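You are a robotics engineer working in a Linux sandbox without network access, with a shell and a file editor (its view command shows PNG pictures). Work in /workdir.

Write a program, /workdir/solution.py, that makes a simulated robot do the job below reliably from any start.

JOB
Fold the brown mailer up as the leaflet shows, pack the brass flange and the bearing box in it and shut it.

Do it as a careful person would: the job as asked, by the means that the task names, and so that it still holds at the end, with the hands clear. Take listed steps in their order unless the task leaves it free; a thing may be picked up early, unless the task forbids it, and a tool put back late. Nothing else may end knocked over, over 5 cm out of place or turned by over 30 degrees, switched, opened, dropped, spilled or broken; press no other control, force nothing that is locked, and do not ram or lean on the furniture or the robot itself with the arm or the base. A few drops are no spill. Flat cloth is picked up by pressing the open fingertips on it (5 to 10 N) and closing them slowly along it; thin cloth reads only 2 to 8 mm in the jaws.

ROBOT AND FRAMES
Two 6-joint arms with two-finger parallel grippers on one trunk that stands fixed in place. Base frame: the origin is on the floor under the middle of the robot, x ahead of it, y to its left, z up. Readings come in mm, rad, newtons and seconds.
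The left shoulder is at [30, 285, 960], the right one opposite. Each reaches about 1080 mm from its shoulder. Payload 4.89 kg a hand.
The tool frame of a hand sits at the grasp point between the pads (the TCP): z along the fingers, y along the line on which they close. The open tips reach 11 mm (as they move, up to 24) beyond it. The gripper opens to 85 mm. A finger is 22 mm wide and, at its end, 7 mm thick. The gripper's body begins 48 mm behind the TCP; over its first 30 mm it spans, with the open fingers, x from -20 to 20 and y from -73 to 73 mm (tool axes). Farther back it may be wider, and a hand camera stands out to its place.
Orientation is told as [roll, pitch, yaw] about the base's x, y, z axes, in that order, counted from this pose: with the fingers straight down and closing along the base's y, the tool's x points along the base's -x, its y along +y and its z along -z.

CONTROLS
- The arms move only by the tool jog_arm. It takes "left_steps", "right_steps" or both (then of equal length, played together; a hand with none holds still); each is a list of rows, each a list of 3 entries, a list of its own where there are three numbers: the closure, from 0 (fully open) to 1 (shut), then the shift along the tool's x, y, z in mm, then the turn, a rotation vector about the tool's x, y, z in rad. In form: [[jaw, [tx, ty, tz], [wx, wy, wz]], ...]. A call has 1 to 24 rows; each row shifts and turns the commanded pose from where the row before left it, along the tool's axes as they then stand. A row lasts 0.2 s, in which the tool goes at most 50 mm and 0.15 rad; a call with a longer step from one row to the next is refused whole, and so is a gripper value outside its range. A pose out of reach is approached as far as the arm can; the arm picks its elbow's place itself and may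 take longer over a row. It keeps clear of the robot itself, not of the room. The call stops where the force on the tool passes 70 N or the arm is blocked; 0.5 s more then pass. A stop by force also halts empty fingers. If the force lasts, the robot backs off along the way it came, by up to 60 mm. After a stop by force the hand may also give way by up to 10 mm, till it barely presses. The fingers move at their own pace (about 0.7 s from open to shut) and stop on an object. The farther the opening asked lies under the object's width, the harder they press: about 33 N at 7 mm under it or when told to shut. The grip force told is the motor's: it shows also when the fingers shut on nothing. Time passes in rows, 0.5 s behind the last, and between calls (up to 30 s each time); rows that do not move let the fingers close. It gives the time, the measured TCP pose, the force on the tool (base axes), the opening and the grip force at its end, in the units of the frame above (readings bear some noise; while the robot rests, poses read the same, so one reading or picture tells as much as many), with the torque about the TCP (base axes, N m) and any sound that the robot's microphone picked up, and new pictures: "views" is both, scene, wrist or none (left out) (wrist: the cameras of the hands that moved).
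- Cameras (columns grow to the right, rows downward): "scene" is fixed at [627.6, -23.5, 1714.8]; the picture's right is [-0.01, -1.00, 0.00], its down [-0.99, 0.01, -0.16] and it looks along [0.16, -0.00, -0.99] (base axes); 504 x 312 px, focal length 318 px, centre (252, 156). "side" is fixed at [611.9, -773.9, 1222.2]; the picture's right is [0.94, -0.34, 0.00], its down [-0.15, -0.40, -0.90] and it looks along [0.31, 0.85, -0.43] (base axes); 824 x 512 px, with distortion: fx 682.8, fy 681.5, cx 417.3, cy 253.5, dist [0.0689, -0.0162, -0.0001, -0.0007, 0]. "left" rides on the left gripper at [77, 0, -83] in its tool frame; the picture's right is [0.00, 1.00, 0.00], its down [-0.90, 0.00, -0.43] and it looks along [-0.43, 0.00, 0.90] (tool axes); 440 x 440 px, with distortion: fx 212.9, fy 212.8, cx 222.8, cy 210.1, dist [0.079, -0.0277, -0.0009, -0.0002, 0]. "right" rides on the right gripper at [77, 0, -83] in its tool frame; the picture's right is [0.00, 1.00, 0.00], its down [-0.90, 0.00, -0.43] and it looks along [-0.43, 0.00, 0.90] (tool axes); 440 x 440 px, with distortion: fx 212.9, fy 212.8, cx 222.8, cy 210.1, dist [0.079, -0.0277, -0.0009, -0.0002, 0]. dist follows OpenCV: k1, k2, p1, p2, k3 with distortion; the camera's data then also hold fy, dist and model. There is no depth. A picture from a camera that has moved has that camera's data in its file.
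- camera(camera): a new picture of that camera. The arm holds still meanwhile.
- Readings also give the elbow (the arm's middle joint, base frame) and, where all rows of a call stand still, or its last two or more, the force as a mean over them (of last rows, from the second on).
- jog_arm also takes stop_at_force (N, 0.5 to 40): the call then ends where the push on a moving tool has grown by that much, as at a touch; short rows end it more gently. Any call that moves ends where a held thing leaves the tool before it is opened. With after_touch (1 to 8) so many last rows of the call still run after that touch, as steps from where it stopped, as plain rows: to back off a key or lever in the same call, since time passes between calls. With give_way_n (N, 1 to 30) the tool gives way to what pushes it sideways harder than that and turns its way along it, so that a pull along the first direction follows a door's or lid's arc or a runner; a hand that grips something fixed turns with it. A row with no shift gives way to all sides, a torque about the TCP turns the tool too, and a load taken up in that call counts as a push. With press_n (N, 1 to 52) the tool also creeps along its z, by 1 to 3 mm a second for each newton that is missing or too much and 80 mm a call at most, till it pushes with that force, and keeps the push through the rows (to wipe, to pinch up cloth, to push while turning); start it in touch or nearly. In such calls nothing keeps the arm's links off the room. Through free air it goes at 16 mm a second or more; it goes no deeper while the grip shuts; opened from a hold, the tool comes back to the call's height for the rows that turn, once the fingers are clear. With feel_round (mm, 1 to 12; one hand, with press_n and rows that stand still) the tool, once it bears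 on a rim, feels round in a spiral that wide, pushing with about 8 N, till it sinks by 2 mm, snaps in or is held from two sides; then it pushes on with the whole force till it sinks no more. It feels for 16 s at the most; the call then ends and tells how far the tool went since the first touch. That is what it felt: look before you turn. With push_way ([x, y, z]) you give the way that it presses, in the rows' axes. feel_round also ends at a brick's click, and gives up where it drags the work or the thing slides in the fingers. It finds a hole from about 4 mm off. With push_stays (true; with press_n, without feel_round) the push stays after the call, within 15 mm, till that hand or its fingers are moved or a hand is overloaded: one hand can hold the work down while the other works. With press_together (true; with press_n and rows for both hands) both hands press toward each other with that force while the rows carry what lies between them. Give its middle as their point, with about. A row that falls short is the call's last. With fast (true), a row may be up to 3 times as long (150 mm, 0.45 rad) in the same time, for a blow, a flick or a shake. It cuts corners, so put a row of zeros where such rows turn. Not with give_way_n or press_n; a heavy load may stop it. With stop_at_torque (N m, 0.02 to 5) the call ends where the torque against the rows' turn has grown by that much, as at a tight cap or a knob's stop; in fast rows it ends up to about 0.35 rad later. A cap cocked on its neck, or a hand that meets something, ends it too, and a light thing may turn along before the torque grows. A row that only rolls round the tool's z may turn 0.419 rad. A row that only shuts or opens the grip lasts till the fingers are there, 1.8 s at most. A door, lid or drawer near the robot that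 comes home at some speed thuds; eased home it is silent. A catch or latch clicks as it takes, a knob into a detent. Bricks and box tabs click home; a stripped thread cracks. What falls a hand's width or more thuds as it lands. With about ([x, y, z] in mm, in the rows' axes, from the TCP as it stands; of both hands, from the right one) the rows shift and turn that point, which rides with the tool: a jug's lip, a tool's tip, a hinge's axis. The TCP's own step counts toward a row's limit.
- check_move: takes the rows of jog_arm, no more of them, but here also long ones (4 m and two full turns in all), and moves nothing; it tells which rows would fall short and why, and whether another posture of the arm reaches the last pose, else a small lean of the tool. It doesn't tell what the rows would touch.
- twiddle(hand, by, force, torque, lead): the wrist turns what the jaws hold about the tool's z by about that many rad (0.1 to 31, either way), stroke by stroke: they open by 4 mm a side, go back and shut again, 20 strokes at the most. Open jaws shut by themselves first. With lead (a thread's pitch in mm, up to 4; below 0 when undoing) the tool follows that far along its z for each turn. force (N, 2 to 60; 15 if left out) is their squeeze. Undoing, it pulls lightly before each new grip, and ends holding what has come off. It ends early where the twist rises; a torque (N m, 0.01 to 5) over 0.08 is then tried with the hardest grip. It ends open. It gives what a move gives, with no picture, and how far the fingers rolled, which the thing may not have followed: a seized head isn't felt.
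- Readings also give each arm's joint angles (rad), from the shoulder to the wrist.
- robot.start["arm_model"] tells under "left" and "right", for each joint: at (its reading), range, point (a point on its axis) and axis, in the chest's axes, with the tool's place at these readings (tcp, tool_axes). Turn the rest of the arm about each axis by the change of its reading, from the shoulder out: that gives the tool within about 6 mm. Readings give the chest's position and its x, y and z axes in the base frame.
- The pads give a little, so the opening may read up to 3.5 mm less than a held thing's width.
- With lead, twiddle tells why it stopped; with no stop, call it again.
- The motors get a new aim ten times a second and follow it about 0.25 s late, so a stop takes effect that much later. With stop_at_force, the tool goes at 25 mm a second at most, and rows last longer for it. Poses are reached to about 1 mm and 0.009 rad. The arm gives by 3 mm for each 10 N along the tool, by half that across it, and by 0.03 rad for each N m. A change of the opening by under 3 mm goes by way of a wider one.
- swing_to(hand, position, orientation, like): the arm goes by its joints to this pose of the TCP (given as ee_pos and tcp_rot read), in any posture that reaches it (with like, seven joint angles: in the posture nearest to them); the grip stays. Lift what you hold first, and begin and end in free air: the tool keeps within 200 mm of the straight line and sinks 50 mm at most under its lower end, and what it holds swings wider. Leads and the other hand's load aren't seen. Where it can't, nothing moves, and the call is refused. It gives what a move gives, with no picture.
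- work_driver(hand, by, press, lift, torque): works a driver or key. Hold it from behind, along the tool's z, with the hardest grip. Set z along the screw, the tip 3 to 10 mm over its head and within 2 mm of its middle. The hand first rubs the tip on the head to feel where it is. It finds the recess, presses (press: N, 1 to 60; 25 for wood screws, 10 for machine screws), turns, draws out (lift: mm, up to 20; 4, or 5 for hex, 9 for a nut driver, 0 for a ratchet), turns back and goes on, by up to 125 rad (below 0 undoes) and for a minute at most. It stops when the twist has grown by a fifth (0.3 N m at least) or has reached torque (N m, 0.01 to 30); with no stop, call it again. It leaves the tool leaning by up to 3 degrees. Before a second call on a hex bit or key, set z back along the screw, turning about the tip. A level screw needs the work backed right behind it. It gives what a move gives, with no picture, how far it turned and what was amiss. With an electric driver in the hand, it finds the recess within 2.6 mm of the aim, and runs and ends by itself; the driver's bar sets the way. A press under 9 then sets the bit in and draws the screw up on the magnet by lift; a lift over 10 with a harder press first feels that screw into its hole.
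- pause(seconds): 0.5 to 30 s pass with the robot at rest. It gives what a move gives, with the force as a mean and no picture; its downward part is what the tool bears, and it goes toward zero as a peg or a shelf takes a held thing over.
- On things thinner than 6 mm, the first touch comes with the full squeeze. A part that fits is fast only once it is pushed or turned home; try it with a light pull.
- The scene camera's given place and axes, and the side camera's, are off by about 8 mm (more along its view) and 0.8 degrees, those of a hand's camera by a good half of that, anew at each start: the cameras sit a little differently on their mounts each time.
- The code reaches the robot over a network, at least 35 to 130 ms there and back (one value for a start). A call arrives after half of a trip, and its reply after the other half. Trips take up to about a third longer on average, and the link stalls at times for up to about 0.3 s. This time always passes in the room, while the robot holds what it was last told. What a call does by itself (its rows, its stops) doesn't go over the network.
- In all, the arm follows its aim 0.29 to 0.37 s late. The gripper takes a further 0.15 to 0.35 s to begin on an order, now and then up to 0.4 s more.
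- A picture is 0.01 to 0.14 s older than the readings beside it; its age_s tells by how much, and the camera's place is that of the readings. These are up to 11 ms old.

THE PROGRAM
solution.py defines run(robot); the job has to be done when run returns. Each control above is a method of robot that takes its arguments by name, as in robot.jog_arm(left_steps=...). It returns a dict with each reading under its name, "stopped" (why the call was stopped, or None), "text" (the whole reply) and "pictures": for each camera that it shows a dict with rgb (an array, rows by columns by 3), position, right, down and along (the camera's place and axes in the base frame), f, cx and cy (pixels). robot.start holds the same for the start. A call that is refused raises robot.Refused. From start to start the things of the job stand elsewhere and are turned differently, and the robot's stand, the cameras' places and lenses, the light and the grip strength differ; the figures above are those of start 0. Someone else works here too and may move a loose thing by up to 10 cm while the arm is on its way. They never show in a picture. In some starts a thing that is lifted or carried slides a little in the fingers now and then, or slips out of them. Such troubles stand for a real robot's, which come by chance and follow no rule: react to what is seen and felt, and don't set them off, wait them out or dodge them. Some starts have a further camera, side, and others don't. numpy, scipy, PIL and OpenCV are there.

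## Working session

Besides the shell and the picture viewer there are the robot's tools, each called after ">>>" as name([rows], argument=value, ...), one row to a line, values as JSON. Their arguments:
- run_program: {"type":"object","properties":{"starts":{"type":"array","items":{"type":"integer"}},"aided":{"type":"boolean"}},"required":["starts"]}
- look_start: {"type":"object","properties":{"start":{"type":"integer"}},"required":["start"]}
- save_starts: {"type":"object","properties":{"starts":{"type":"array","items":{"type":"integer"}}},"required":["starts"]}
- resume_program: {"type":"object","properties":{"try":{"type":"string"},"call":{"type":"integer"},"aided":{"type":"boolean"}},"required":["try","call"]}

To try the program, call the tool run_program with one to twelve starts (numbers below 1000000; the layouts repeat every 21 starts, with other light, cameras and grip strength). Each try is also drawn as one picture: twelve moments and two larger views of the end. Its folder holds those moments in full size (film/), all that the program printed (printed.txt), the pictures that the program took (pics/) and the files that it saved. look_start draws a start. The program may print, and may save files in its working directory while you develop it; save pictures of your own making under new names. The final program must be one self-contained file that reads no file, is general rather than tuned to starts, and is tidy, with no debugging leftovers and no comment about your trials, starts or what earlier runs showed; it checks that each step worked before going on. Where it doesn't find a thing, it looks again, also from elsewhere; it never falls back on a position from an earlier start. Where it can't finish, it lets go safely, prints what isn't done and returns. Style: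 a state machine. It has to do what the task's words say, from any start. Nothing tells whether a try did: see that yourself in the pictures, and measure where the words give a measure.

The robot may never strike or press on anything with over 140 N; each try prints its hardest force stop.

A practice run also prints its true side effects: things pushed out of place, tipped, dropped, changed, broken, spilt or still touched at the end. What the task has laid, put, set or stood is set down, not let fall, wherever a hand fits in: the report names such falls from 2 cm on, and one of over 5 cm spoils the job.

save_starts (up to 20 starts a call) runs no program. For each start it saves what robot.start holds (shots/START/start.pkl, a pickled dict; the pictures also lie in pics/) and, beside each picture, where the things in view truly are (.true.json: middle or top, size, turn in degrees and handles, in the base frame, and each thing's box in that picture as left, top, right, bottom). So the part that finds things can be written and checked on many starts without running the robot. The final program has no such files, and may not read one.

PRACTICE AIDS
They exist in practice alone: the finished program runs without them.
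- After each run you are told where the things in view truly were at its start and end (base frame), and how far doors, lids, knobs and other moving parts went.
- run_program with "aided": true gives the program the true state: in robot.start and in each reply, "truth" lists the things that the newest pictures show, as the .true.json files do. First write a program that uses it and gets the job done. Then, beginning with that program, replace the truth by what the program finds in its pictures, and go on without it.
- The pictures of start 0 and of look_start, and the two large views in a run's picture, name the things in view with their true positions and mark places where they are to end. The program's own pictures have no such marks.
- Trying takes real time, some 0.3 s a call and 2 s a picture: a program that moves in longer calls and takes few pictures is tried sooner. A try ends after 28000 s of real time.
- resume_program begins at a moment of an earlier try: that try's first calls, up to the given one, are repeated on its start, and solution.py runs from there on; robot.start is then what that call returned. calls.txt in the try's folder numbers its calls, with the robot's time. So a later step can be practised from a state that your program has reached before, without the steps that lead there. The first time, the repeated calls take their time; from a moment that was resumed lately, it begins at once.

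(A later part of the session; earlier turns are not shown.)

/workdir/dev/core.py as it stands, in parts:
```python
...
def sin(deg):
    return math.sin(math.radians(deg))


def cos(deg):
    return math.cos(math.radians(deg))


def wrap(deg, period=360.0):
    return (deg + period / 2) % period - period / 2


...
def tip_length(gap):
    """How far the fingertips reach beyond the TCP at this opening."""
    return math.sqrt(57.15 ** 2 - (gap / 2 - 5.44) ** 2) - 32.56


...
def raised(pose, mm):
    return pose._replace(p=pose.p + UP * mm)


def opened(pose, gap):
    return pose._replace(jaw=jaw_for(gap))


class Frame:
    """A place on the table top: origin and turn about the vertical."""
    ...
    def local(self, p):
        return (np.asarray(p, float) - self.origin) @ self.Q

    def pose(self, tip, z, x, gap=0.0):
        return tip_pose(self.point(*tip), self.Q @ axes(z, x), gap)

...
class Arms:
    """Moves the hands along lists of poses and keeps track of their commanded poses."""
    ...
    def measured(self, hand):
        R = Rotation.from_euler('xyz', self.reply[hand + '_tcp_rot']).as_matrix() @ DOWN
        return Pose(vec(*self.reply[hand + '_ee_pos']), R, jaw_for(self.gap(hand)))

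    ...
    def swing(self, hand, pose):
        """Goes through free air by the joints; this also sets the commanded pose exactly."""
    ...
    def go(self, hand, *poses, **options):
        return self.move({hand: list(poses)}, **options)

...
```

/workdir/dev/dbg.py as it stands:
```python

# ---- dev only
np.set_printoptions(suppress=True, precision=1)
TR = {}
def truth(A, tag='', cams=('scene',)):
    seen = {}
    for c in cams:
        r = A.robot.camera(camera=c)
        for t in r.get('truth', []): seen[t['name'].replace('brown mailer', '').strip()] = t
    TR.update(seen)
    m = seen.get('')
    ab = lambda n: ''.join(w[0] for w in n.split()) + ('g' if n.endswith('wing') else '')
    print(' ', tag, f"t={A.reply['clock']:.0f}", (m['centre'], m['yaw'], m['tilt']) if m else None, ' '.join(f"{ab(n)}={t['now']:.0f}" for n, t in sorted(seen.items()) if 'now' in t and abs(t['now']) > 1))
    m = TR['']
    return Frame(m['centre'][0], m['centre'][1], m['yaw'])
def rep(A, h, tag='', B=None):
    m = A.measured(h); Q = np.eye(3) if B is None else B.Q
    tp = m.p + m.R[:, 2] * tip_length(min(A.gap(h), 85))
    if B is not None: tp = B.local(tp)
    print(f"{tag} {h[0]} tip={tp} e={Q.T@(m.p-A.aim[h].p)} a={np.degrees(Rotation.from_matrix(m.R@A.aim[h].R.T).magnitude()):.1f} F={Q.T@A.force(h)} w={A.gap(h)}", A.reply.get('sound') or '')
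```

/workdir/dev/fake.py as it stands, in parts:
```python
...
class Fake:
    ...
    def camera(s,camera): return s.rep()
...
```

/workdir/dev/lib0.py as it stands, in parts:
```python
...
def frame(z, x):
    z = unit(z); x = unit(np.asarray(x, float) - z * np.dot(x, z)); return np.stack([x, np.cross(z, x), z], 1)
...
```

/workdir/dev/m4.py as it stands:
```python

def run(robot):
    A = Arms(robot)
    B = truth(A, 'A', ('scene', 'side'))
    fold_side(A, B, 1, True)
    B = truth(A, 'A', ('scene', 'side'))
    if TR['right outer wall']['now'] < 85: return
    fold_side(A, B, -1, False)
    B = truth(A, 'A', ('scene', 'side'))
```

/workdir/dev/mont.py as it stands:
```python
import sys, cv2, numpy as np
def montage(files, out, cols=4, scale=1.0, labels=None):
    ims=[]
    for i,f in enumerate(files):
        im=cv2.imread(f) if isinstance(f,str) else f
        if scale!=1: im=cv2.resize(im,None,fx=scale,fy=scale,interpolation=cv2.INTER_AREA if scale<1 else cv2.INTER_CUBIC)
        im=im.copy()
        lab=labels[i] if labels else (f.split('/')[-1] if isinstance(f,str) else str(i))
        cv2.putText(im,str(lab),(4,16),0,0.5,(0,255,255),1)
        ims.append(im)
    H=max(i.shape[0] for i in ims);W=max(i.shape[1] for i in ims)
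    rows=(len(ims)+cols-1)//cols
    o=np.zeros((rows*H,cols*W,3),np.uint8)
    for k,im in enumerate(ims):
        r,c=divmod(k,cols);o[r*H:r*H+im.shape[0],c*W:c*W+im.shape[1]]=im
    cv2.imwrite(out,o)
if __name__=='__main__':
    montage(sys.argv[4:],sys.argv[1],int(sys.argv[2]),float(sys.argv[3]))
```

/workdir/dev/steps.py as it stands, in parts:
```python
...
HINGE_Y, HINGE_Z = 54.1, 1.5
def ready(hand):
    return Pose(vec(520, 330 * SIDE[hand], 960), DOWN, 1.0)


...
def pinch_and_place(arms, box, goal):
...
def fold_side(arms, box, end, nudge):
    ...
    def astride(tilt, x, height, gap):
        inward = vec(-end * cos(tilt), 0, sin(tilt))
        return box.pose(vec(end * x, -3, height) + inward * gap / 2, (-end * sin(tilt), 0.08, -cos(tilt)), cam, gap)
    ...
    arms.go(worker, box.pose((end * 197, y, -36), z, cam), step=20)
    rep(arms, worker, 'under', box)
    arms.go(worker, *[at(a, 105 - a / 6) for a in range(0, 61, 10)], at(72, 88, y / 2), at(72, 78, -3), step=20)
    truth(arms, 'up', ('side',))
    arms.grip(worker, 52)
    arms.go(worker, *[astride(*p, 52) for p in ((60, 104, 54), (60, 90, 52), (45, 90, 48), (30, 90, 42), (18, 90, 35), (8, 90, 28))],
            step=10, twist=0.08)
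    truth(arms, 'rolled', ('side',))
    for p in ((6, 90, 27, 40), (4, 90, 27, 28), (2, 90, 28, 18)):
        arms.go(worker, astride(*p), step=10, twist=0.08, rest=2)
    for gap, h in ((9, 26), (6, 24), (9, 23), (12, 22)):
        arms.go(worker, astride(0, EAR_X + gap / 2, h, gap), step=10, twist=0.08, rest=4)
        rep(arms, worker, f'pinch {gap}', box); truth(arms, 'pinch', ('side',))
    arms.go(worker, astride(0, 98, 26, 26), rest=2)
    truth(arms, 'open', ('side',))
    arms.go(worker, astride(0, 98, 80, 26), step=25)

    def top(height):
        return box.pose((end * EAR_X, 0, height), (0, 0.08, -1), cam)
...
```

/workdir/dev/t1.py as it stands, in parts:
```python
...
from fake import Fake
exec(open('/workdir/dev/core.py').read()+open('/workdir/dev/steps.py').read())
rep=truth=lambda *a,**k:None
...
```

```bash
cd /workdir; head -26 runs/029_start8/printed.txt | cut -c1-150; tail -4 runs/029_start8/calls.txt
```

```text
  A t=289 ([597.0, 0.0, 741.0], -90.0, 0) lbe=82 lfe=84 rbe=84 rfe=85
hold l tip=[-26.9   5.6   3.9] e=[ 0.   1.8 11.3] a=0.4 F=[-1.6 -0.4 27.8] w=0.0 
nudge r tip=[ 70.5 -63.6  38.7] e=[ 0.5 -1.2  0.7] a=0.3 F=[ 0.3 -4.5  0.1] w=0.3 
nudge r tip=[71.1 63.5 38.2] e=[1.1 1.1 0.1] a=0.3 F=[0.4 4.  0.3] w=0.3 
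  nudged t=318 ([597.0, 0.0, 741.0], -90.0, 0) bw=87 fw=89 lbe=82 lfe=84 rbe=84 rfe=85
under r tip=[198.3 -36.1 -36.5] e=[ 1.3  1.  -0.4] a=0.2 F=[ 0.2 -0.1  0.9] w=0.3 
  up t=328 ([597.0, 0.0, 741.0], -90.0, 0) bw=85 fw=87 lbe=82 lfe=84 rbe=86 rfe=87 riw=4 row=67 rwt=4
  rolled t=335 ([597.0, 0.0, 741.0], -90.0, 0) bw=85 fw=87 lbe=82 lfe=84 rbe=90 rfe=90 riw=21 row=90 rwt=97
pinch 9 r tip=[81.  -2.9 28.6] e=[-3.2  0.1  2.4] a=1.3 F=[-8.  -0.1  2.8] w=19.6 
  pinch t=341 ([597.0, -1.0, 741.0], -90.0, 0) bw=86 fw=87 lbe=82 lfe=84 rbe=89 rfe=89 riw=68 row=89 rwt=94
pinch 6 r tip=[81.2 -2.7 28.6] e=[-3.   0.3  4.5] a=1.3 F=[-6.7 -1.9 10.4] w=19.2 
  pinch t=343 ([597.0, -1.0, 741.0], -90.0, 0) bw=86 fw=87 lbe=82 lfe=84 rbe=89 rfe=89 riw=69 row=89 rwt=93
pinch 9 r tip=[81.4 -2.6 28.6] e=[-2.8  0.4  5.5] a=1.3 F=[-6.2 -1.3 11.7] w=19.2 
  pinch t=345 ([597.0, -1.0, 741.0], -90.0, 0) bw=86 fw=87 lbe=82 lfe=84 rbe=89 rfe=89 riw=70 row=89 rwt=92
pinch 12 r tip=[81.7 -2.8 28.8] e=[-2.6  0.3  6.7] a=1.1 F=[-6.8 -2.8 14.2] w=19.2 
  pinch t=347 ([597.0, -1.0, 741.0], -90.0, 0) bw=86 fw=87 lbe=82 lfe=84 rbe=89 rfe=89 riw=71 row=89 rwt=92
  open t=348 ([598.0, -1.0, 741.0], -90.0, 0) bw=86 fw=87 lbe=82 lfe=84 rbe=89 rfe=89 riw=71 row=89 rwt=92
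top r tip=[83.2 -0.4 62. ] e=[-1.4 -0.4 11. ] a=0.4 F=[-0.2 -6.3 24.6] w=0.2 
  top t=354 ([598.0, -1.0, 741.0], -90.0, 0) bw=86 fw=87 lbe=82 lfe=84 rbe=87 rfe=85 riw=55 row=50 rwt=65
  A t=364 ([596.0, 0.0, 741.0], -90.0, 0) lbe=82 lfe=84 rbe=84 rfe=84 riw=40 row=50 rwt=56
197 362.2 s swing_to
198 363.6 s swing_to
199 363.8 s camera
200 363.9 s camera
```

```bash
cd /workdir; python3 - <<'EOF'
s=open('dev/steps.py').read()
old=s[s.index("    for p in ((6, 90, 27, 40)"):s.index("    def top(height):")]
new='''    for p in ((6, 90, 22, 40), (3, 90, 14, 28)):
        arms.go(worker, astride(*p), step=10, twist=0.08, rest=2)
        truth(arms, 'roll', ('side',))
    arms.go(worker, astride(0, 91, 11, 28), step=10)
    for gap, x, h in ((18, 81, 12), (4, 84.8, 14), (9, 84.8, 11), (12, 84.8, 9)):
        arms.go(worker, astride(0, x + gap / 2, h, gap), step=10, twist=0.08, rest=4)
        rep(arms, worker, f'pinch {gap}', box); truth(arms, 'pinch', ('side',))
    arms.go(worker, astride(0, 98, 12, 26), rest=2)
    truth(arms, 'open', ('side',))
    arms.go(worker, astride(0, 98, 80, 26), step=25)

'''
s=s.replace(old,new)
open('dev/steps.py','w').write(s)
EOF
cat dev/core.py dev/dbg.py dev/steps.py dev/m4.py > solution.py
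```

```text
(no output)
```

>>> resume_program(try="027_start8", call=148, aided=true)

```text
start 8: the program ran to its end; ended at 424 s after 96 calls; force stops 0; side effects: none; picture: runs/030_start8/film.png
truly, at the start (base frame, mm): brown mailer middle [761.0, -11.0, 741.0], turned -74.0 degrees; brass flange middle [670.0, -281.0, 748.0], turned 34.0 degrees; brown mailer inside top [765.0, -9.0, 743.0], turned -74.0 degrees; bearing box middle [901.0, 258.0, 749.0], turned 98.0 degrees; brown mailer left inner wall middle [710.0, 165.0, 741.0], turned to 0.0 degrees (shut 90.0, open 0.0); brown mailer left wall top middle [719.0, 134.0, 741.0], turned to 0.0 degrees (shut 90.0, open 0.0); brown mailer left outer wall middle [728.0, 103.0, 741.0], turned to -0.0 degrees (shut 90.0, open 0.0); brown mailer left front ear middle [652.0, 70.0, 741.0], turned to -0.0 degrees (shut 90.0, open 0.0); brown mailer left back ear middle [810.0, 117.0, 741.0], turned to 0.0 degrees (shut 90.0, open 0.0); brown mailer front wall middle [682.0, -34.0, 741.0], turned to 0.0 degrees (shut 90.0, open 0.0); brown mailer left lid wing middle [893.0, 131.0, 741.0], turned to 0.0 degrees (shut 90.0, open 0.0); brown mailer right front ear middle [713.0, -138.0, 741.0], turned to -0.0 degrees (shut 90.0, open 0.0); brown mailer back wall middle [842.0, 13.0, 741.0], turned to -0.0 degrees (shut 90.0, open 0.0); brown mailer right inner wall middle [813.0, -186.0, 741.0], turned to 0.0 degrees (shut 90.0, open 0.0); brown mailer right wall top middle [804.0, -155.0, 741.0], turned to 0.0 degrees (shut 90.0, open 0.0); brown mailer right outer wall middle [795.0, -124.0, 741.0], turned to -0.0 degrees (shut 90.0, open 0.0)
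truly, at the end (base frame, mm): brown mailer middle [597.0, 0.0, 741.0], turned -90.0 degrees; brass flange middle [670.0, -281.0, 748.0], turned 34.0 degrees; brown mailer inside top [601.0, 0.0, 743.0], turned -90.0 degrees; bearing box middle [901.0, 258.0, 749.0], turned 98.0 degrees; brown mailer left lid wing middle [659.0, 99.0, 853.0], turned to 0.2 degrees (shut 90.0, open 0.0); brown mailer right lid wing middle [658.0, -98.0, 853.0], turned to 0.2 degrees (shut 90.0, open 0.0); brown mailer left wall top middle [597.0, 86.0, 800.0], turned to 92.4 degrees (shut 90.0, open 0.0); brown mailer right wall top middle [597.0, -85.0, 800.0], turned to 91.8 degrees (shut 90.0, open 0.0); brown mailer left front ear middle [566.0, 86.0, 771.0], turned to 89.4 degrees (shut 90.0, open 0.0); brown mailer right front ear middle [565.0, -85.0, 771.0], turned to 89.4 degrees (shut 90.0, open 0.0); brown mailer left outer wall middle [597.0, 89.0, 771.0], turned to 89.5 degrees (shut 90.0, open 0.0); brown mailer right outer wall middle [597.0, -88.0, 771.0], turned to 89.5 degrees (shut 90.0, open 0.0); brown mailer left inner wall middle [597.0, 82.0, 771.0], turned to 86.9 degrees (shut 90.0, open 0.0); brown mailer right inner wall middle [597.0, -81.0, 771.0], turned to 87.5 degrees (shut 90.0, open 0.0); brown mailer left back ear middle [630.0, 85.0, 771.0], turned to 89.4 degrees (shut 90.0, open 0.0); brown mailer right back ear middle [629.0, -85.0, 771.0], turned to 89.4 degrees (shut 90.0, open 0.0)
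truly, parts that move: brown mailer left inner wall turns from 90 (shut) to 0 (open) degrees: 0 at the start, -0.1 to 109.3 on the way, 86.9 at the end; brown mailer left wall top turns from 90 (shut) to 0 (open) degrees: 0 at the start, -0.1 to 98.7 on the way, 92.4 at the end; brown mailer left outer wall turns from 90 (shut) to 0 (open) degrees: -0 at the start, -0 to 90.4 on the way, 89.5 at the end; brown mailer left front ear turns from 90 (shut) to 0 (open) degrees: -0 at the start, -0 to 90 on the way, 89.4 at the end; brown mailer left back ear turns from 90 (shut) to 0 (open) degrees: 0 at the start, 0 to 90 on the way, 89.4 at the end; brown mailer front wall turns from 90 (shut) to 0 (open) degrees: 0 at the start, 0 to 92.5 on the way, 86.9 at the end; brown mailer left lid wing turns from 90 (shut) to 0 (open) degrees: 0 at the start, 0 to 0.2 on the way, 0.2 at the end; brown mailer right front ear turns from 90 (shut) to 0 (open) degrees: -0 at the start, -0 to 89.9 on the way, 89.4 at the end
[597.0, -1.0, 741.0], -90.0, 0) bw=86 fw=87 lbe=82 lfe=84 rbe=89 rfe=90 riw=100 row=90 rwt=79
  open t=350 ([597.0, -1.0, 741.0], -90.0, 0) bw=86 fw=87 lbe=82 lfe=84 rbe=89 rfe=90 riw=100 row=90 rwt=79
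   SOUND heard: click, click
top r tip=[83.7 -0.2 61.4] e=[-1.  -0.1 10.4] a=0.4 F=[-1.  -5.7 24.5] w=0.0 
  top t=356 ([597.0, -1.0, 741.0], -90.0, 0) bw=86 fw=87 lbe=82 lfe=84 rbe=90 rfe=90 riw=88 row=90 rwt=93
  A t=366 ([596.0, 0.0, 741.0], -90.0, 0) lbe=82 lfe=84 rbe=89 rfe=89 riw=87 row=90 rwt=92
hold r tip=[27.3  4.8  3.9] e=[-0.2  2.2 11.4] a=0.4 F=[ 2.8 -5.9 24.7] w=0.0 
under l tip=[-196.8  -37.7  -35.9] e=[ 0.2 -0.6  0.1] a=0.2 F=[ 0.5 -0.5 -0.3] w=0.0 
  up t=386 ([597.0, 0.0, 741.0], -90.0, 0) bw=86 fw=87 lfe=87 liw=4 low=68 lwt=4 rbe=89 rfe=89 riw=87 row=90 rwt=92
  rolled t=393 ([597.0, 0.0, 741.0], -90.0, 0) bw=86 fw=87 lbe=90 lfe=90 liw=20 low=90 lwt=99 rbe=89 rfe=89 riw=88 row=90 rwt=92
  roll t=394 ([597.0, 0.0, 741.0], -90.0, 0) bw=86 fw=87 lbe=90 lfe=90 liw=37 low=90 lwt=99 rbe=89 rfe=89 riw=88 row=90 rwt=92
  roll t=396 ([598.0, 0.0, 741.0], -90.0, 0) bw=86 fw=87 lbe=90 lfe=90 liw=59 low=90 lwt=98 rbe=89 rfe=89 riw=88 row=90 rwt=92
pinch 18 l tip=[-80.6  -3.7  14.1] e=[ 0.3 -0.7  2. ] a=0.3 F=[2.3 1.1 1.7] w=19.8 
  pinch t=400 ([598.0, 1.0, 741.0], -90.0, 0) bw=86 fw=87 lbe=89 lfe=89 liw=86 low=89 lwt=82 rbe=89 rfe=89 riw=88 row=90 rwt=92
pinch 4 l tip=[-85.6  -3.6  14.7] e=[-0.7 -0.6  0.8] a=0.2 F=[-1.9  0.2  0.3] w=9.3 
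  pinch t=402 ([598.0, 1.0, 741.0], -90.0, 0) bw=86 fw=87 lbe=90 lfe=90 liw=109 low=90 lwt=71 rbe=89 rfe=89 riw=88 row=90 rwt=92
pinch 9 l tip=[-85.4  -4.4  11.7] e=[-0.5 -1.4  0.7] a=0.3 F=[-2.5  1.1 -0.9] w=9.8 
  pinch t=404 ([598.0, 0.0, 741.0], -90.0, 0) bw=86 fw=87 lbe=90 lfe=90 liw=100 low=90 lwt=80 rbe=89 rfe=89 riw=88 row=90 rwt=92
   SOUND heard: click, click
pinch 12 l tip=[-84.6  -3.4   9.9] e=[ 0.2 -0.5  0.9] a=0.3 F=[-0.7  0.6 -0.3] w=11.4 
  pinch t=407 ([598.0, 0.0, 741.0], -90.0, 0) bw=86 fw=87 lbe=89 lfe=90 liw=99 low=90 lwt=80 rbe=89 rfe=89 riw=88 row=90 rwt=92
  open t=408 ([598.0, 0.0, 741.0], -90.0, 0) bw=86 fw=87 lbe=89 lfe=90 liw=99 low=90 lwt=80 rbe=89 rfe=89 riw=88 row=90 rwt=92
top l tip=[-83.5   1.2  61.2] e=[ 1.3  1.1 10.2] a=0.2 F=[-1.8 -4.5 23.2] w=0.1 
  top t=415 ([598.0, 1.0, 741.0], -90.0, 0) bw=86 fw=87 lbe=90 lfe=90 liw=87 low=90 lwt=94 rbe=89 rfe=89 riw=88 row=90 rwt=92
  A t=424 ([597.0, 0.0, 741.0], -90.0, 0) lbe=89 lfe=89 liw=87 low=90 lwt=92 rbe=89 rfe=89 riw=88 row=90 rwt=92
```

```bash
cd /workdir; head -27 runs/030_start8/printed.txt | tail -21 | cut -c1-150; tail -4 runs/030_start8/calls.txt
```

```text
  up t=330 ([597.0, 0.0, 741.0], -90.0, 0) bw=85 fw=87 lbe=82 lfe=84 rbe=86 rfe=87 riw=4 row=68 rwt=4
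  rolled t=337 ([597.0, 0.0, 741.0], -90.0, 0) bw=85 fw=87 lbe=82 lfe=84 rbe=90 rfe=90 riw=22 row=90 rwt=97
  roll t=338 ([597.0, 0.0, 741.0], -90.0, 0) bw=86 fw=87 lbe=82 lfe=84 rbe=90 rfe=90 riw=38 row=90 rwt=98
  roll t=340 ([597.0, 0.0, 741.0], -90.0, 0) bw=86 fw=87 lbe=82 lfe=84 rbe=90 rfe=90 riw=58 row=90 rwt=98
pinch 18 r tip=[80.2 -3.1 13.5] e=[-0.6 -0.   1.4] a=0.5 F=[-3.1  1.   2. ] w=21.6 
  pinch t=342 ([597.0, -1.0, 741.0], -90.0, 0) bw=86 fw=87 lbe=82 lfe=84 rbe=89 rfe=89 riw=82 row=89 rwt=84
pinch 4 r tip=[85.9 -2.9 14.3] e=[1.  0.3 0.4] a=0.4 F=[ 2.4 -1.4  1.2] w=9.1 
  pinch t=344 ([597.0, -1.0, 741.0], -90.0, 0) bw=86 fw=87 lbe=82 lfe=84 rbe=90 rfe=90 riw=109 row=90 rwt=71
pinch 9 r tip=[85.4 -2.4 10.8] e=[ 0.5  0.7 -0.2] a=0.3 F=[ 2.1 -0.9 -0.3] w=9.5 
  pinch t=346 ([597.0, -1.0, 741.0], -90.0, 0) bw=86 fw=87 lbe=82 lfe=84 rbe=90 rfe=90 riw=101 row=90 rwt=79
pinch 12 r tip=[85.2 -2.7  9. ] e=[ 0.5  0.4 -0. ] a=0.3 F=[ 0.1 -1.5  1. ] w=11.7 
  pinch t=349 ([597.0, -1.0, 741.0], -90.0, 0) bw=86 fw=87 lbe=82 lfe=84 rbe=89 rfe=90 riw=100 row=90 rwt=79
  open t=350 ([597.0, -1.0, 741.0], -90.0, 0) bw=86 fw=87 lbe=82 lfe=84 rbe=89 rfe=90 riw=100 row=90 rwt=79
   SOUND heard: click, click
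top r tip=[83.7 -0.2 61.4] e=[-1.  -0.1 10.4] a=0.4 F=[-1.  -5.7 24.5] w=0.0 
  top t=356 ([597.0, -1.0, 741.0], -90.0, 0) bw=86 fw=87 lbe=82 lfe=84 rbe=90 rfe=90 riw=88 row=90 rwt=93
  A t=366 ([596.0, 0.0, 741.0], -90.0, 0) lbe=82 lfe=84 rbe=89 rfe=89 riw=87 row=90 rwt=92
hold r tip=[27.3  4.8  3.9] e=[-0.2  2.2 11.4] a=0.4 F=[ 2.8 -5.9 24.7] w=0.0 
under l tip=[-196.8  -37.7  -35.9] e=[ 0.2 -0.6  0.1] a=0.2 F=[ 0.5 -0.5 -0.3] w=0.0 
  up t=386 ([597.0, 0.0, 741.0], -90.0, 0) bw=86 fw=87 lfe=87 liw=4 low=68 lwt=4 rbe=89 rfe=89 riw=87 row=90 rwt=92
  rolled t=393 ([597.0, 0.0, 741.0], -90.0, 0) bw=86 fw=87 lbe=90 lfe=90 liw=20 low=90 lwt=99 rbe=89 rfe=89 riw=88 row=90 rwt=92
241 422.5 s swing_to
242 424.0 s swing_to
243 424.1 s camera
244 424.2 s camera
```

```bash
cd /workdir
cat > dev/m5.py <<'EOF'

def shift_box(arms, box, goal):
    pinch_and_place(arms, box, goal)

def run(robot):
    A = Arms(robot)
    B = truth(A, 'A')
    hand = 'right'
    def grip(frame, gap, lift=0):
        return opened(frame.pose((0, -HINGE_Y - 2, 28 + lift), (0, 0, -1), (1, 0, 0)), gap)
    goal = Frame(583 + 60, 0, -90)
    A.go(hand, opened(A.aim[hand], 30))
    A.swing(hand, grip(B, 30, 130))
    A.go(hand, grip(B, 30), step=25)
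    A.grip(hand, 0)
    A.go(hand, grip(B, 0, 1), grip(goal, 0, 1), grip(goal, 0), step=15, rest=1)
    A.grip(hand, 24)
    A.go(hand, grip(goal, 24, 130), step=30)
    A.swing(hand, ready(hand))
    B = truth(A, 'moved')
    # bearing box
    hand = 'left'
    t = TR['bearing box']; I = Frame(*t['centre'][:2], wrap(t['yaw'] + 90, 90) - 90)
    z, cam = (0, sin(15), -cos(15)), (0, -1, 0)
    at = lambda F, x, h, gap: opened(F.pose((x, 0, h), z, cam, 56), gap)
    A.go(hand, opened(A.aim[hand], 80))
    A.swing(hand, at(I, 0, 110, 80)); robot.camera(camera=hand)
    A.go(hand, at(I, 0, 7, 80), step=25)
    A.grip(hand, 45, 3)
    A.go(hand, at(I, 0, 120, 45), step=25, rest=3); rep(A, hand, 'lifted'); print(A.reply['left_mean force']); robot.camera(camera=hand)
    A.go(hand, at(B, -60, 130, 45), at(B, -10, 110, 45)); robot.camera(camera=hand)
    A.go(hand, at(B, -10, 20, 45), step=25)
    print(A.go(hand, at(B, -10, 6, 45), step=3, stop_at_force=4)); rep(A, hand, 'down', B)
    A.grip(hand, 62, 3)
    A.go(hand, at(B, -10, 50, 62), step=15)
    B = truth(A, 'set', ('scene', 'left')); print(B.local(TR['bearing box']['centre']))
    at = lambda x, h: B.pose((x, 0, h), z, cam)
    A.go(hand, at(20, 50), rest=3)
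    A.go(hand, at(38, 40), at(38, 9), step=15)
    A.go(hand, at(7, 9), step=5); rep(A, hand, 'push', B)
    A.go(hand, at(12, 9), at(12, 130), step=25)
    A.swing(hand, ready(hand))
    B = truth(A, 'pushed', ('scene', 'left')); print(B.local(TR['bearing box']['centre']))
    hand = 'right'
    t = TR['brass flange']; I = Frame(*t['centre'][:2], -90)
    at = lambda F, x, h, gap: opened(F.pose((x, 0, h), z, cam, 30), gap)
    A.go(hand, opened(A.aim[hand], 60))
    A.swing(hand, at(I, 0, 110, 60)); robot.camera(camera=hand)
    A.go(hand, at(I, 0, 45, 60), step=25); robot.camera(camera=hand)
    print(A.go(hand, at(I, 0, 5, 50), step=3, stop_at_force=4)); rep(A, hand, 'disc', I)
    h = I.local(A.measured(hand).p)[2] - tip_length(30) * cos(15) + 2.5
    A.go(hand, at(I, 0, h, 50))
    A.grip(hand, 0, 3); rep(A, hand, 'hub', I)
    A.go(hand, at(I, 0, 120, 0), step=25, rest=3); rep(A, hand, 'lifted'); print(A.reply['right_mean force']); robot.camera(camera=hand)
    g = A.gap(hand)
    A.go(hand, at(B, 70, 130, 0), at(B, 27, 110, 0)); robot.camera(camera=hand)
    A.go(hand, at(B, 27, h + 14, 0), step=25)
    print(A.go(hand, at(B, 27, h - 1, 0), step=3, stop_at_force=4)); rep(A, hand, 'down', B)
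    A.grip(hand, g + 6, 3)
    A.go(hand, raised(A.aim[hand], 120), step=25); robot.camera(camera=hand)
    A.swing(hand, ready(hand))
    B = truth(A, 'packed', ('scene', 'side')); print(B.local(TR['bearing box']['centre']), B.local(TR['brass flange']['centre']))
EOF
cat dev/core.py dev/dbg.py dev/steps.py dev/m5.py > solution.py
```

```text
(no output)
```

>>> resume_program(try="030_start8", call=242, aided=true)

```text
start 8: the program ran to its end; ended at 496 s after 52 calls; force stops 0; side effects: none; picture: runs/031_start8/film.png
truly, at the start (base frame, mm): brown mailer middle [761.0, -11.0, 741.0], turned -74.0 degrees; brass flange middle [670.0, -281.0, 748.0], turned 34.0 degrees; brown mailer inside top [765.0, -9.0, 743.0], turned -74.0 degrees; bearing box middle [901.0, 258.0, 749.0], turned 98.0 degrees; brown mailer left inner wall middle [710.0, 165.0, 741.0], turned to 0.0 degrees (shut 90.0, open 0.0); brown mailer left wall top middle [719.0, 134.0, 741.0], turned to 0.0 degrees (shut 90.0, open 0.0); brown mailer left outer wall middle [728.0, 103.0, 741.0], turned to -0.0 degrees (shut 90.0, open 0.0); brown mailer left front ear middle [652.0, 70.0, 741.0], turned to -0.0 degrees (shut 90.0, open 0.0); brown mailer left back ear middle [810.0, 117.0, 741.0], turned to 0.0 degrees (shut 90.0, open 0.0); brown mailer front wall middle [682.0, -34.0, 741.0], turned to 0.0 degrees (shut 90.0, open 0.0); brown mailer left lid wing middle [893.0, 131.0, 741.0], turned to 0.0 degrees (shut 90.0, open 0.0); brown mailer right front ear middle [713.0, -138.0, 741.0], turned to -0.0 degrees (shut 90.0, open 0.0); brown mailer back wall middle [842.0, 13.0, 741.0], turned to -0.0 degrees (shut 90.0, open 0.0); brown mailer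 right inner wall middle [813.0, -186.0, 741.0], turned to 0.0 degrees (shut 90.0, open 0.0); brown mailer right wall top middle [804.0, -155.0, 741.0], turned to 0.0 degrees (shut 90.0, open 0.0); brown mailer right outer wall middle [795.0, -124.0, 741.0], turned to -0.0 degrees (shut 90.0, open 0.0)
truly, at the end (base frame, mm): brown mailer middle [609.0, -213.0, 79.0], turned -94.0 degrees; brass flange middle [609.0, -241.0, 748.0], turned 30.0 degrees; brown mailer inside top [605.0, -213.0, 81.0], turned -94.0 degrees; bearing box middle [638.0, 12.0, 749.0], turned 90.0 degrees
truly, parts that move: brown mailer left inner wall turns from 90 (shut) to 0 (open) degrees: 0 at the start, -0.1 to 109.3 on the way, 86.9 at the end; brown mailer left wall top turns from 90 (shut) to 0 (open) degrees: 0 at the start, -0.1 to 98.7 on the way, 92.4 at the end; brown mailer left outer wall turns from 90 (shut) to 0 (open) degrees: -0 at the start, -0 to 90.4 on the way, 89.5 at the end; brown mailer left front ear turns from 90 (shut) to 0 (open) degrees: -0 at the start, -0 to 90 on the way, 89.5 at the end; brown mailer left back ear turns from 90 (shut) to 0 (open) degrees: 0 at the start, 0 to 90 on the way, 89.4 at the end; brown mailer front wall turns from 90 (shut) to 0 (open) degrees: 0 at the start, 0 to 92.5 on the way, 89.4 at the end; brown mailer left lid wing turns from 90 (shut) to 0 (open) degrees: 0 at the start, 0 to 0.2 on the way, 0.2 at the end; brown mailer right front ear turns from 90 (shut) to 0 (open) degrees: -0 at the start, -0 to 89.9 on the way, 89.5 at the end
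  A t=424 ([597.0, 0.0, 741.0], -90.0, 0) lbe=89 lfe=89 liw=87 low=90 lwt=92 rbe=89 rfe=89 riw=88 row=90 rwt=92
  moved t=440 ([640.0, 0.0, 741.0], -90.0, 0) lbe=89 lfe=90 liw=87 low=90 lwt=92 rbe=89 rfe=90 riw=88 row=90 rwt=92
lifted l tip=[900.6 258.7 859.5] e=[-0.5  0.7 -0.5] a=0.2 F=[-0.1 -0.4 -1.7] w=56.0 
[-0.22, -0.11, -1.25]
False
down l tip=[-11.3  -0.3   5.4] e=[-1.3 -0.2 -0.6] a=0.2 F=[-0.3  0.8 -0.6] w=56.0 
  set t=461 ([609.0, -213.0, 79.0], -94.0, 124) 
[-226.5   13.2    9. ]
push l tip=[-12.6  -0.5  51.9] e=[-19.7  -0.5  42.9] a=0.1 F=[-0.3  0.4 -0.1] w=0.0 
  pushed t=471 ([609.0, -213.0, 79.0], -94.0, 124) 
[-226.5   13.2    9. ]
STOP stopped in row 14 (right hand): the force on the tool changed by as much as was asked; the commanded pose now lies on the row's line, as far along as the tool got
True
disc r tip=[-0.1 -0.1  9.9] e=[0. 0. 0.] a=0.0 F=[ 0.5 -0.  -0.1] w=49.9 
hub r tip=[-0.5 -0.6 12.5] e=[-0.5 -0.5  2.5] a=0.2 F=[-0.6 -0.5  4.6] w=31.9 
lifted r tip=[ 670.7 -282.3  860.1] e=[ 0.8 -1.3 -0.1] a=0.2 F=[-1.5 -0.1 -1.1] w=31.9 
[-0.2, 0.27, -1.99]
STOP stopped in row 5 (right hand): the force on the tool changed by as much as was asked; the commanded pose now lies on the row's line, as far along as the tool got
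True
down r tip=[27.9 -0.1 12.7] e=[0. 0. 0.] a=0.0 F=[ 0.5 -0.6 -2.2] w=31.9 
  packed t=496 ([609.0, -213.0, 79.0], -94.0, 124) 
[-226.5   13.2    9. ] [27.9  2.   8. ]
```

```bash
cd /workdir; tail -4 runs/031_start8/calls.txt; python3 - <<'EOF'
import glob,cv2,sys
sys.path.insert(0,'dev')
from mont import montage
fs=sorted(glob.glob('runs/031_start8/pics/*left.png')+glob.glob('runs/031_start8/pics/*right.png'))
print(len(fs))
fs=[fs[i] for i in (0,1,2,3,5,6,7,9)]
montage(fs,'view/a.png',4,0.75)
EOF
```

```text
291 494.2 s camera
292 495.8 s swing_to
293 495.9 s camera
294 496.0 s camera
10
```

View /workdir/view/a.png

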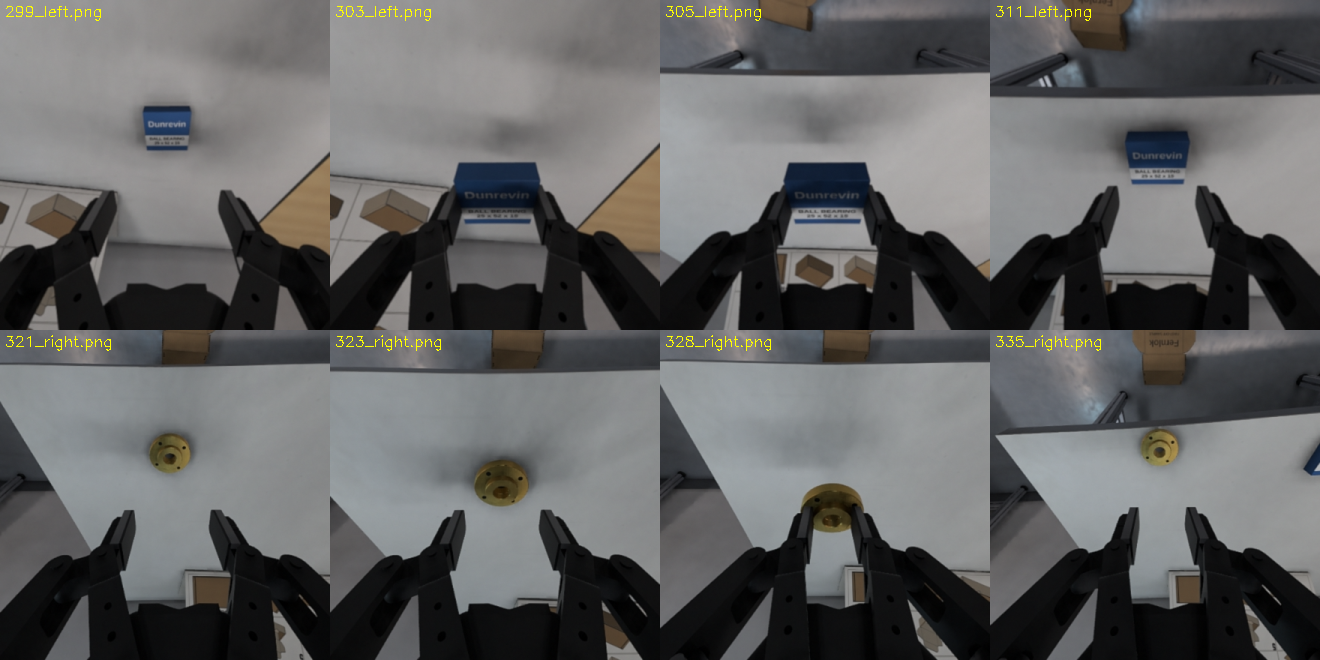

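```bash
cd /workdir && ls && ls runs/031_start8 runs/031_start8/film && cat dev/core.py
```

```text
dev
pics
runs
shots
solution.py
start0
view
runs/031_start8:
calls.txt
film
film.png
pics
printed.txt
solution.py

runs/031_start8/film:
00_287s.png
01_302s.png
02_319s.png
03_356s.png
04_376s.png
05_396s.png
06_418s.png
07_424s.png
08_440s.png
09_471s.png
10_496s.png
11_496s.png
import math
from collections import namedtuple

import cv2
import numpy as np
from scipy.spatial.transform import Rotation

HANDS = ('left', 'right')
SIDE = {'left': 1, 'right': -1}          # sign of base y on each hand's side
TABLE = 740.0                            # height of the table top
DOWN = np.diag([-1.0, 1.0, -1.0])        # tool axes with the fingers straight down
UP = np.array([0.0, 0.0, 1.0])

Pose = namedtuple('Pose', 'p R jaw')


class Trouble(Exception):
    """A step went wrong in a way that the current state cannot mend."""


# ---------------------------------------------------------------- geometry

def vec(*a):
    return np.array(a, float)


def unit(v):
    return np.asarray(v, float) / np.linalg.norm(v)


def sin(deg):
    return math.sin(math.radians(deg))


def cos(deg):
    return math.cos(math.radians(deg))


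def wrap(deg, period=360.0):
    return (deg + period / 2) % period - period / 2


def turn(axis, deg):
    return cv2.Rodrigues(unit(axis) * math.radians(deg))[0]


def axes(z, x):
    """Tool axes with the fingers along z and the camera as near to x as can be."""
    z = unit(z)
    x = unit(np.asarray(x, float) - z * np.dot(x, z))
    return np.stack([x, np.cross(z, x), z], 1)


def jaw_for(gap):
    return float(np.clip(1 - gap / 85, 0, 1))


def tip_length(gap):
    """How far the fingertips reach beyond the TCP at this opening."""
    return math.sqrt(57.15 ** 2 - (gap / 2 - 5.44) ** 2) - 32.56


def tip_pose(tip, R, gap=0.0):
    """The pose that puts the middle between the fingertips at tip."""
    return Pose(np.asarray(tip, float) - R[:, 2] * tip_length(gap), R, jaw_for(gap))


def backed(pose, mm):
    return pose._replace(p=pose.p - pose.R[:, 2] * mm)


def raised(pose, mm):
    return pose._replace(p=pose.p + UP * mm)


def opened(pose, gap):
    return pose._replace(jaw=jaw_for(gap))


class Frame:
    """A place on the table top: origin and turn about the vertical."""

    def __init__(self, x, y, yaw):
        self.origin, self.yaw, self.Q = vec(x, y, TABLE), wrap(yaw), turn(UP, yaw)

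    def point(self, *p):
        return self.origin + self.Q @ vec(*p)

    def local(self, p):
        return (np.asarray(p, float) - self.origin) @ self.Q

    def pose(self, tip, z, x, gap=0.0):
        return tip_pose(self.point(*tip), self.Q @ axes(z, x), gap)

    def hand_at(self, *p):
        """The hand on whose side of the frame's origin this point lies."""
        return 'left' if (self.Q @ vec(*p))[1] > 0 else 'right'


# ---------------------------------------------------------------- the arms

class Arms:
    """Moves the hands along lists of poses and keeps track of their commanded poses."""

    def __init__(self, robot):
        self.robot, self.reply = robot, robot.start
        self.aim = {h: self.measured(h) for h in HANDS}

    def measured(self, hand):
        R = Rotation.from_euler('xyz', self.reply[hand + '_tcp_rot']).as_matrix() @ DOWN
        return Pose(vec(*self.reply[hand + '_ee_pos']), R, jaw_for(self.gap(hand)))

    def gap(self, hand):
        return float(self.reply[hand + '_grip_width'])

    def force(self, hand):
        return vec(*self.reply[hand + '_contact_force'])

    def swing(self, hand, pose):
        """Goes through free air by the joints; this also sets the commanded pose exactly."""
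        rpy = Rotation.from_matrix(pose.R @ DOWN.T).as_euler('xyz')
        self.reply = self.robot.swing_to(hand=hand, position=pose.p.tolist(), orientation=rpy.tolist(),
                                         like=self.reply[hand + '_joint angles'])
        self.aim[hand] = pose._replace(jaw=self.aim[hand].jaw)
        if self.reply['stopped']:
            self.aim[hand] = self.measured(hand)
            raise Trouble(f"{hand} hand: {self.reply['stopped']}")

    def _rows(self, paths, step, twist):
        """Cuts the paths into poses one row apart, the hands in step with each other."""
        rows = {h: [] for h in paths}
        last = {h: self.aim[h] for h in paths}
        for goals in zip(*paths.values()):
            goals = dict(zip(paths, goals))
            spin = {h: Rotation.from_matrix(last[h].R.T @ g.R).as_rotvec() for h, g in goals.items()}
            n = max(max(np.linalg.norm(g.p - last[h].p) / step, np.linalg.norm(spin[h]) / twist)
                    for h, g in goals.items())
            n = max(1, math.ceil(n - 1e-6))
            for h, g in goals.items():
                for k in np.arange(1, n + 1) / n:
                    rows[h].append(Pose(last[h].p + (g.p - last[h].p) * k,
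                                        last[h].R @ cv2.Rodrigues(spin[h] * k)[0], g.jaw))
            last = goals
        return rows

    def move(self, paths, step=45.0, twist=0.14, rest=0, **options):
        """paths: hand -> list of poses. Returns True if a force limit in options ended the move."""
        rows = self._rows(paths, step, twist)
        for h in rows:
            rows[h] += rows[h][-1:] * rest
        count, done, restarts = len(next(iter(rows.values()))), 0, 0
        while done < count:
            part = {h: rows[h][done:done + 24] for h in rows}
            steps = {h + '_steps': [[b.jaw, (a.R.T @ (b.p - a.p)).tolist(),
                                     Rotation.from_matrix(a.R.T @ b.R).as_rotvec().tolist()]
                                    for a, b in zip([self.aim[h]] + part[h], part[h])] for h in part}
            self.reply = self.robot.jog_arm(views='none', **steps, **options)
            why = self.reply['stopped']
            [print('   SOUND', l) for l in self.reply['text'].split('\n') if 'sound' in l.lower() or 'click' in l]
            if not why:
                self.aim.update({h: part[h][-1] for h in part})
                done += 24
                continue
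            print('STOP', why)
            for h in part:
                self.aim[h] = self.measured(h)._replace(jaw=part[h][0].jaw)
            if 'as was asked' in why:
                return True
            restarts += 1
            if 'left the tool' not in why or restarts > 3:
                raise Trouble(why)
            row = int(why.split('row')[1].split()[0].strip(':(,'))
            rows = self._rows({h: rows[h][done + row - 1:] for h in rows}, step, twist)
            count, done = len(next(iter(rows.values()))), 0
        return False

    def go(self, hand, *poses, **options):
        return self.move({hand: list(poses)}, **options)

    def grip(self, hand, gap, rest=2):
        self.go(hand, opened(self.aim[hand], gap), rest=rest)
```

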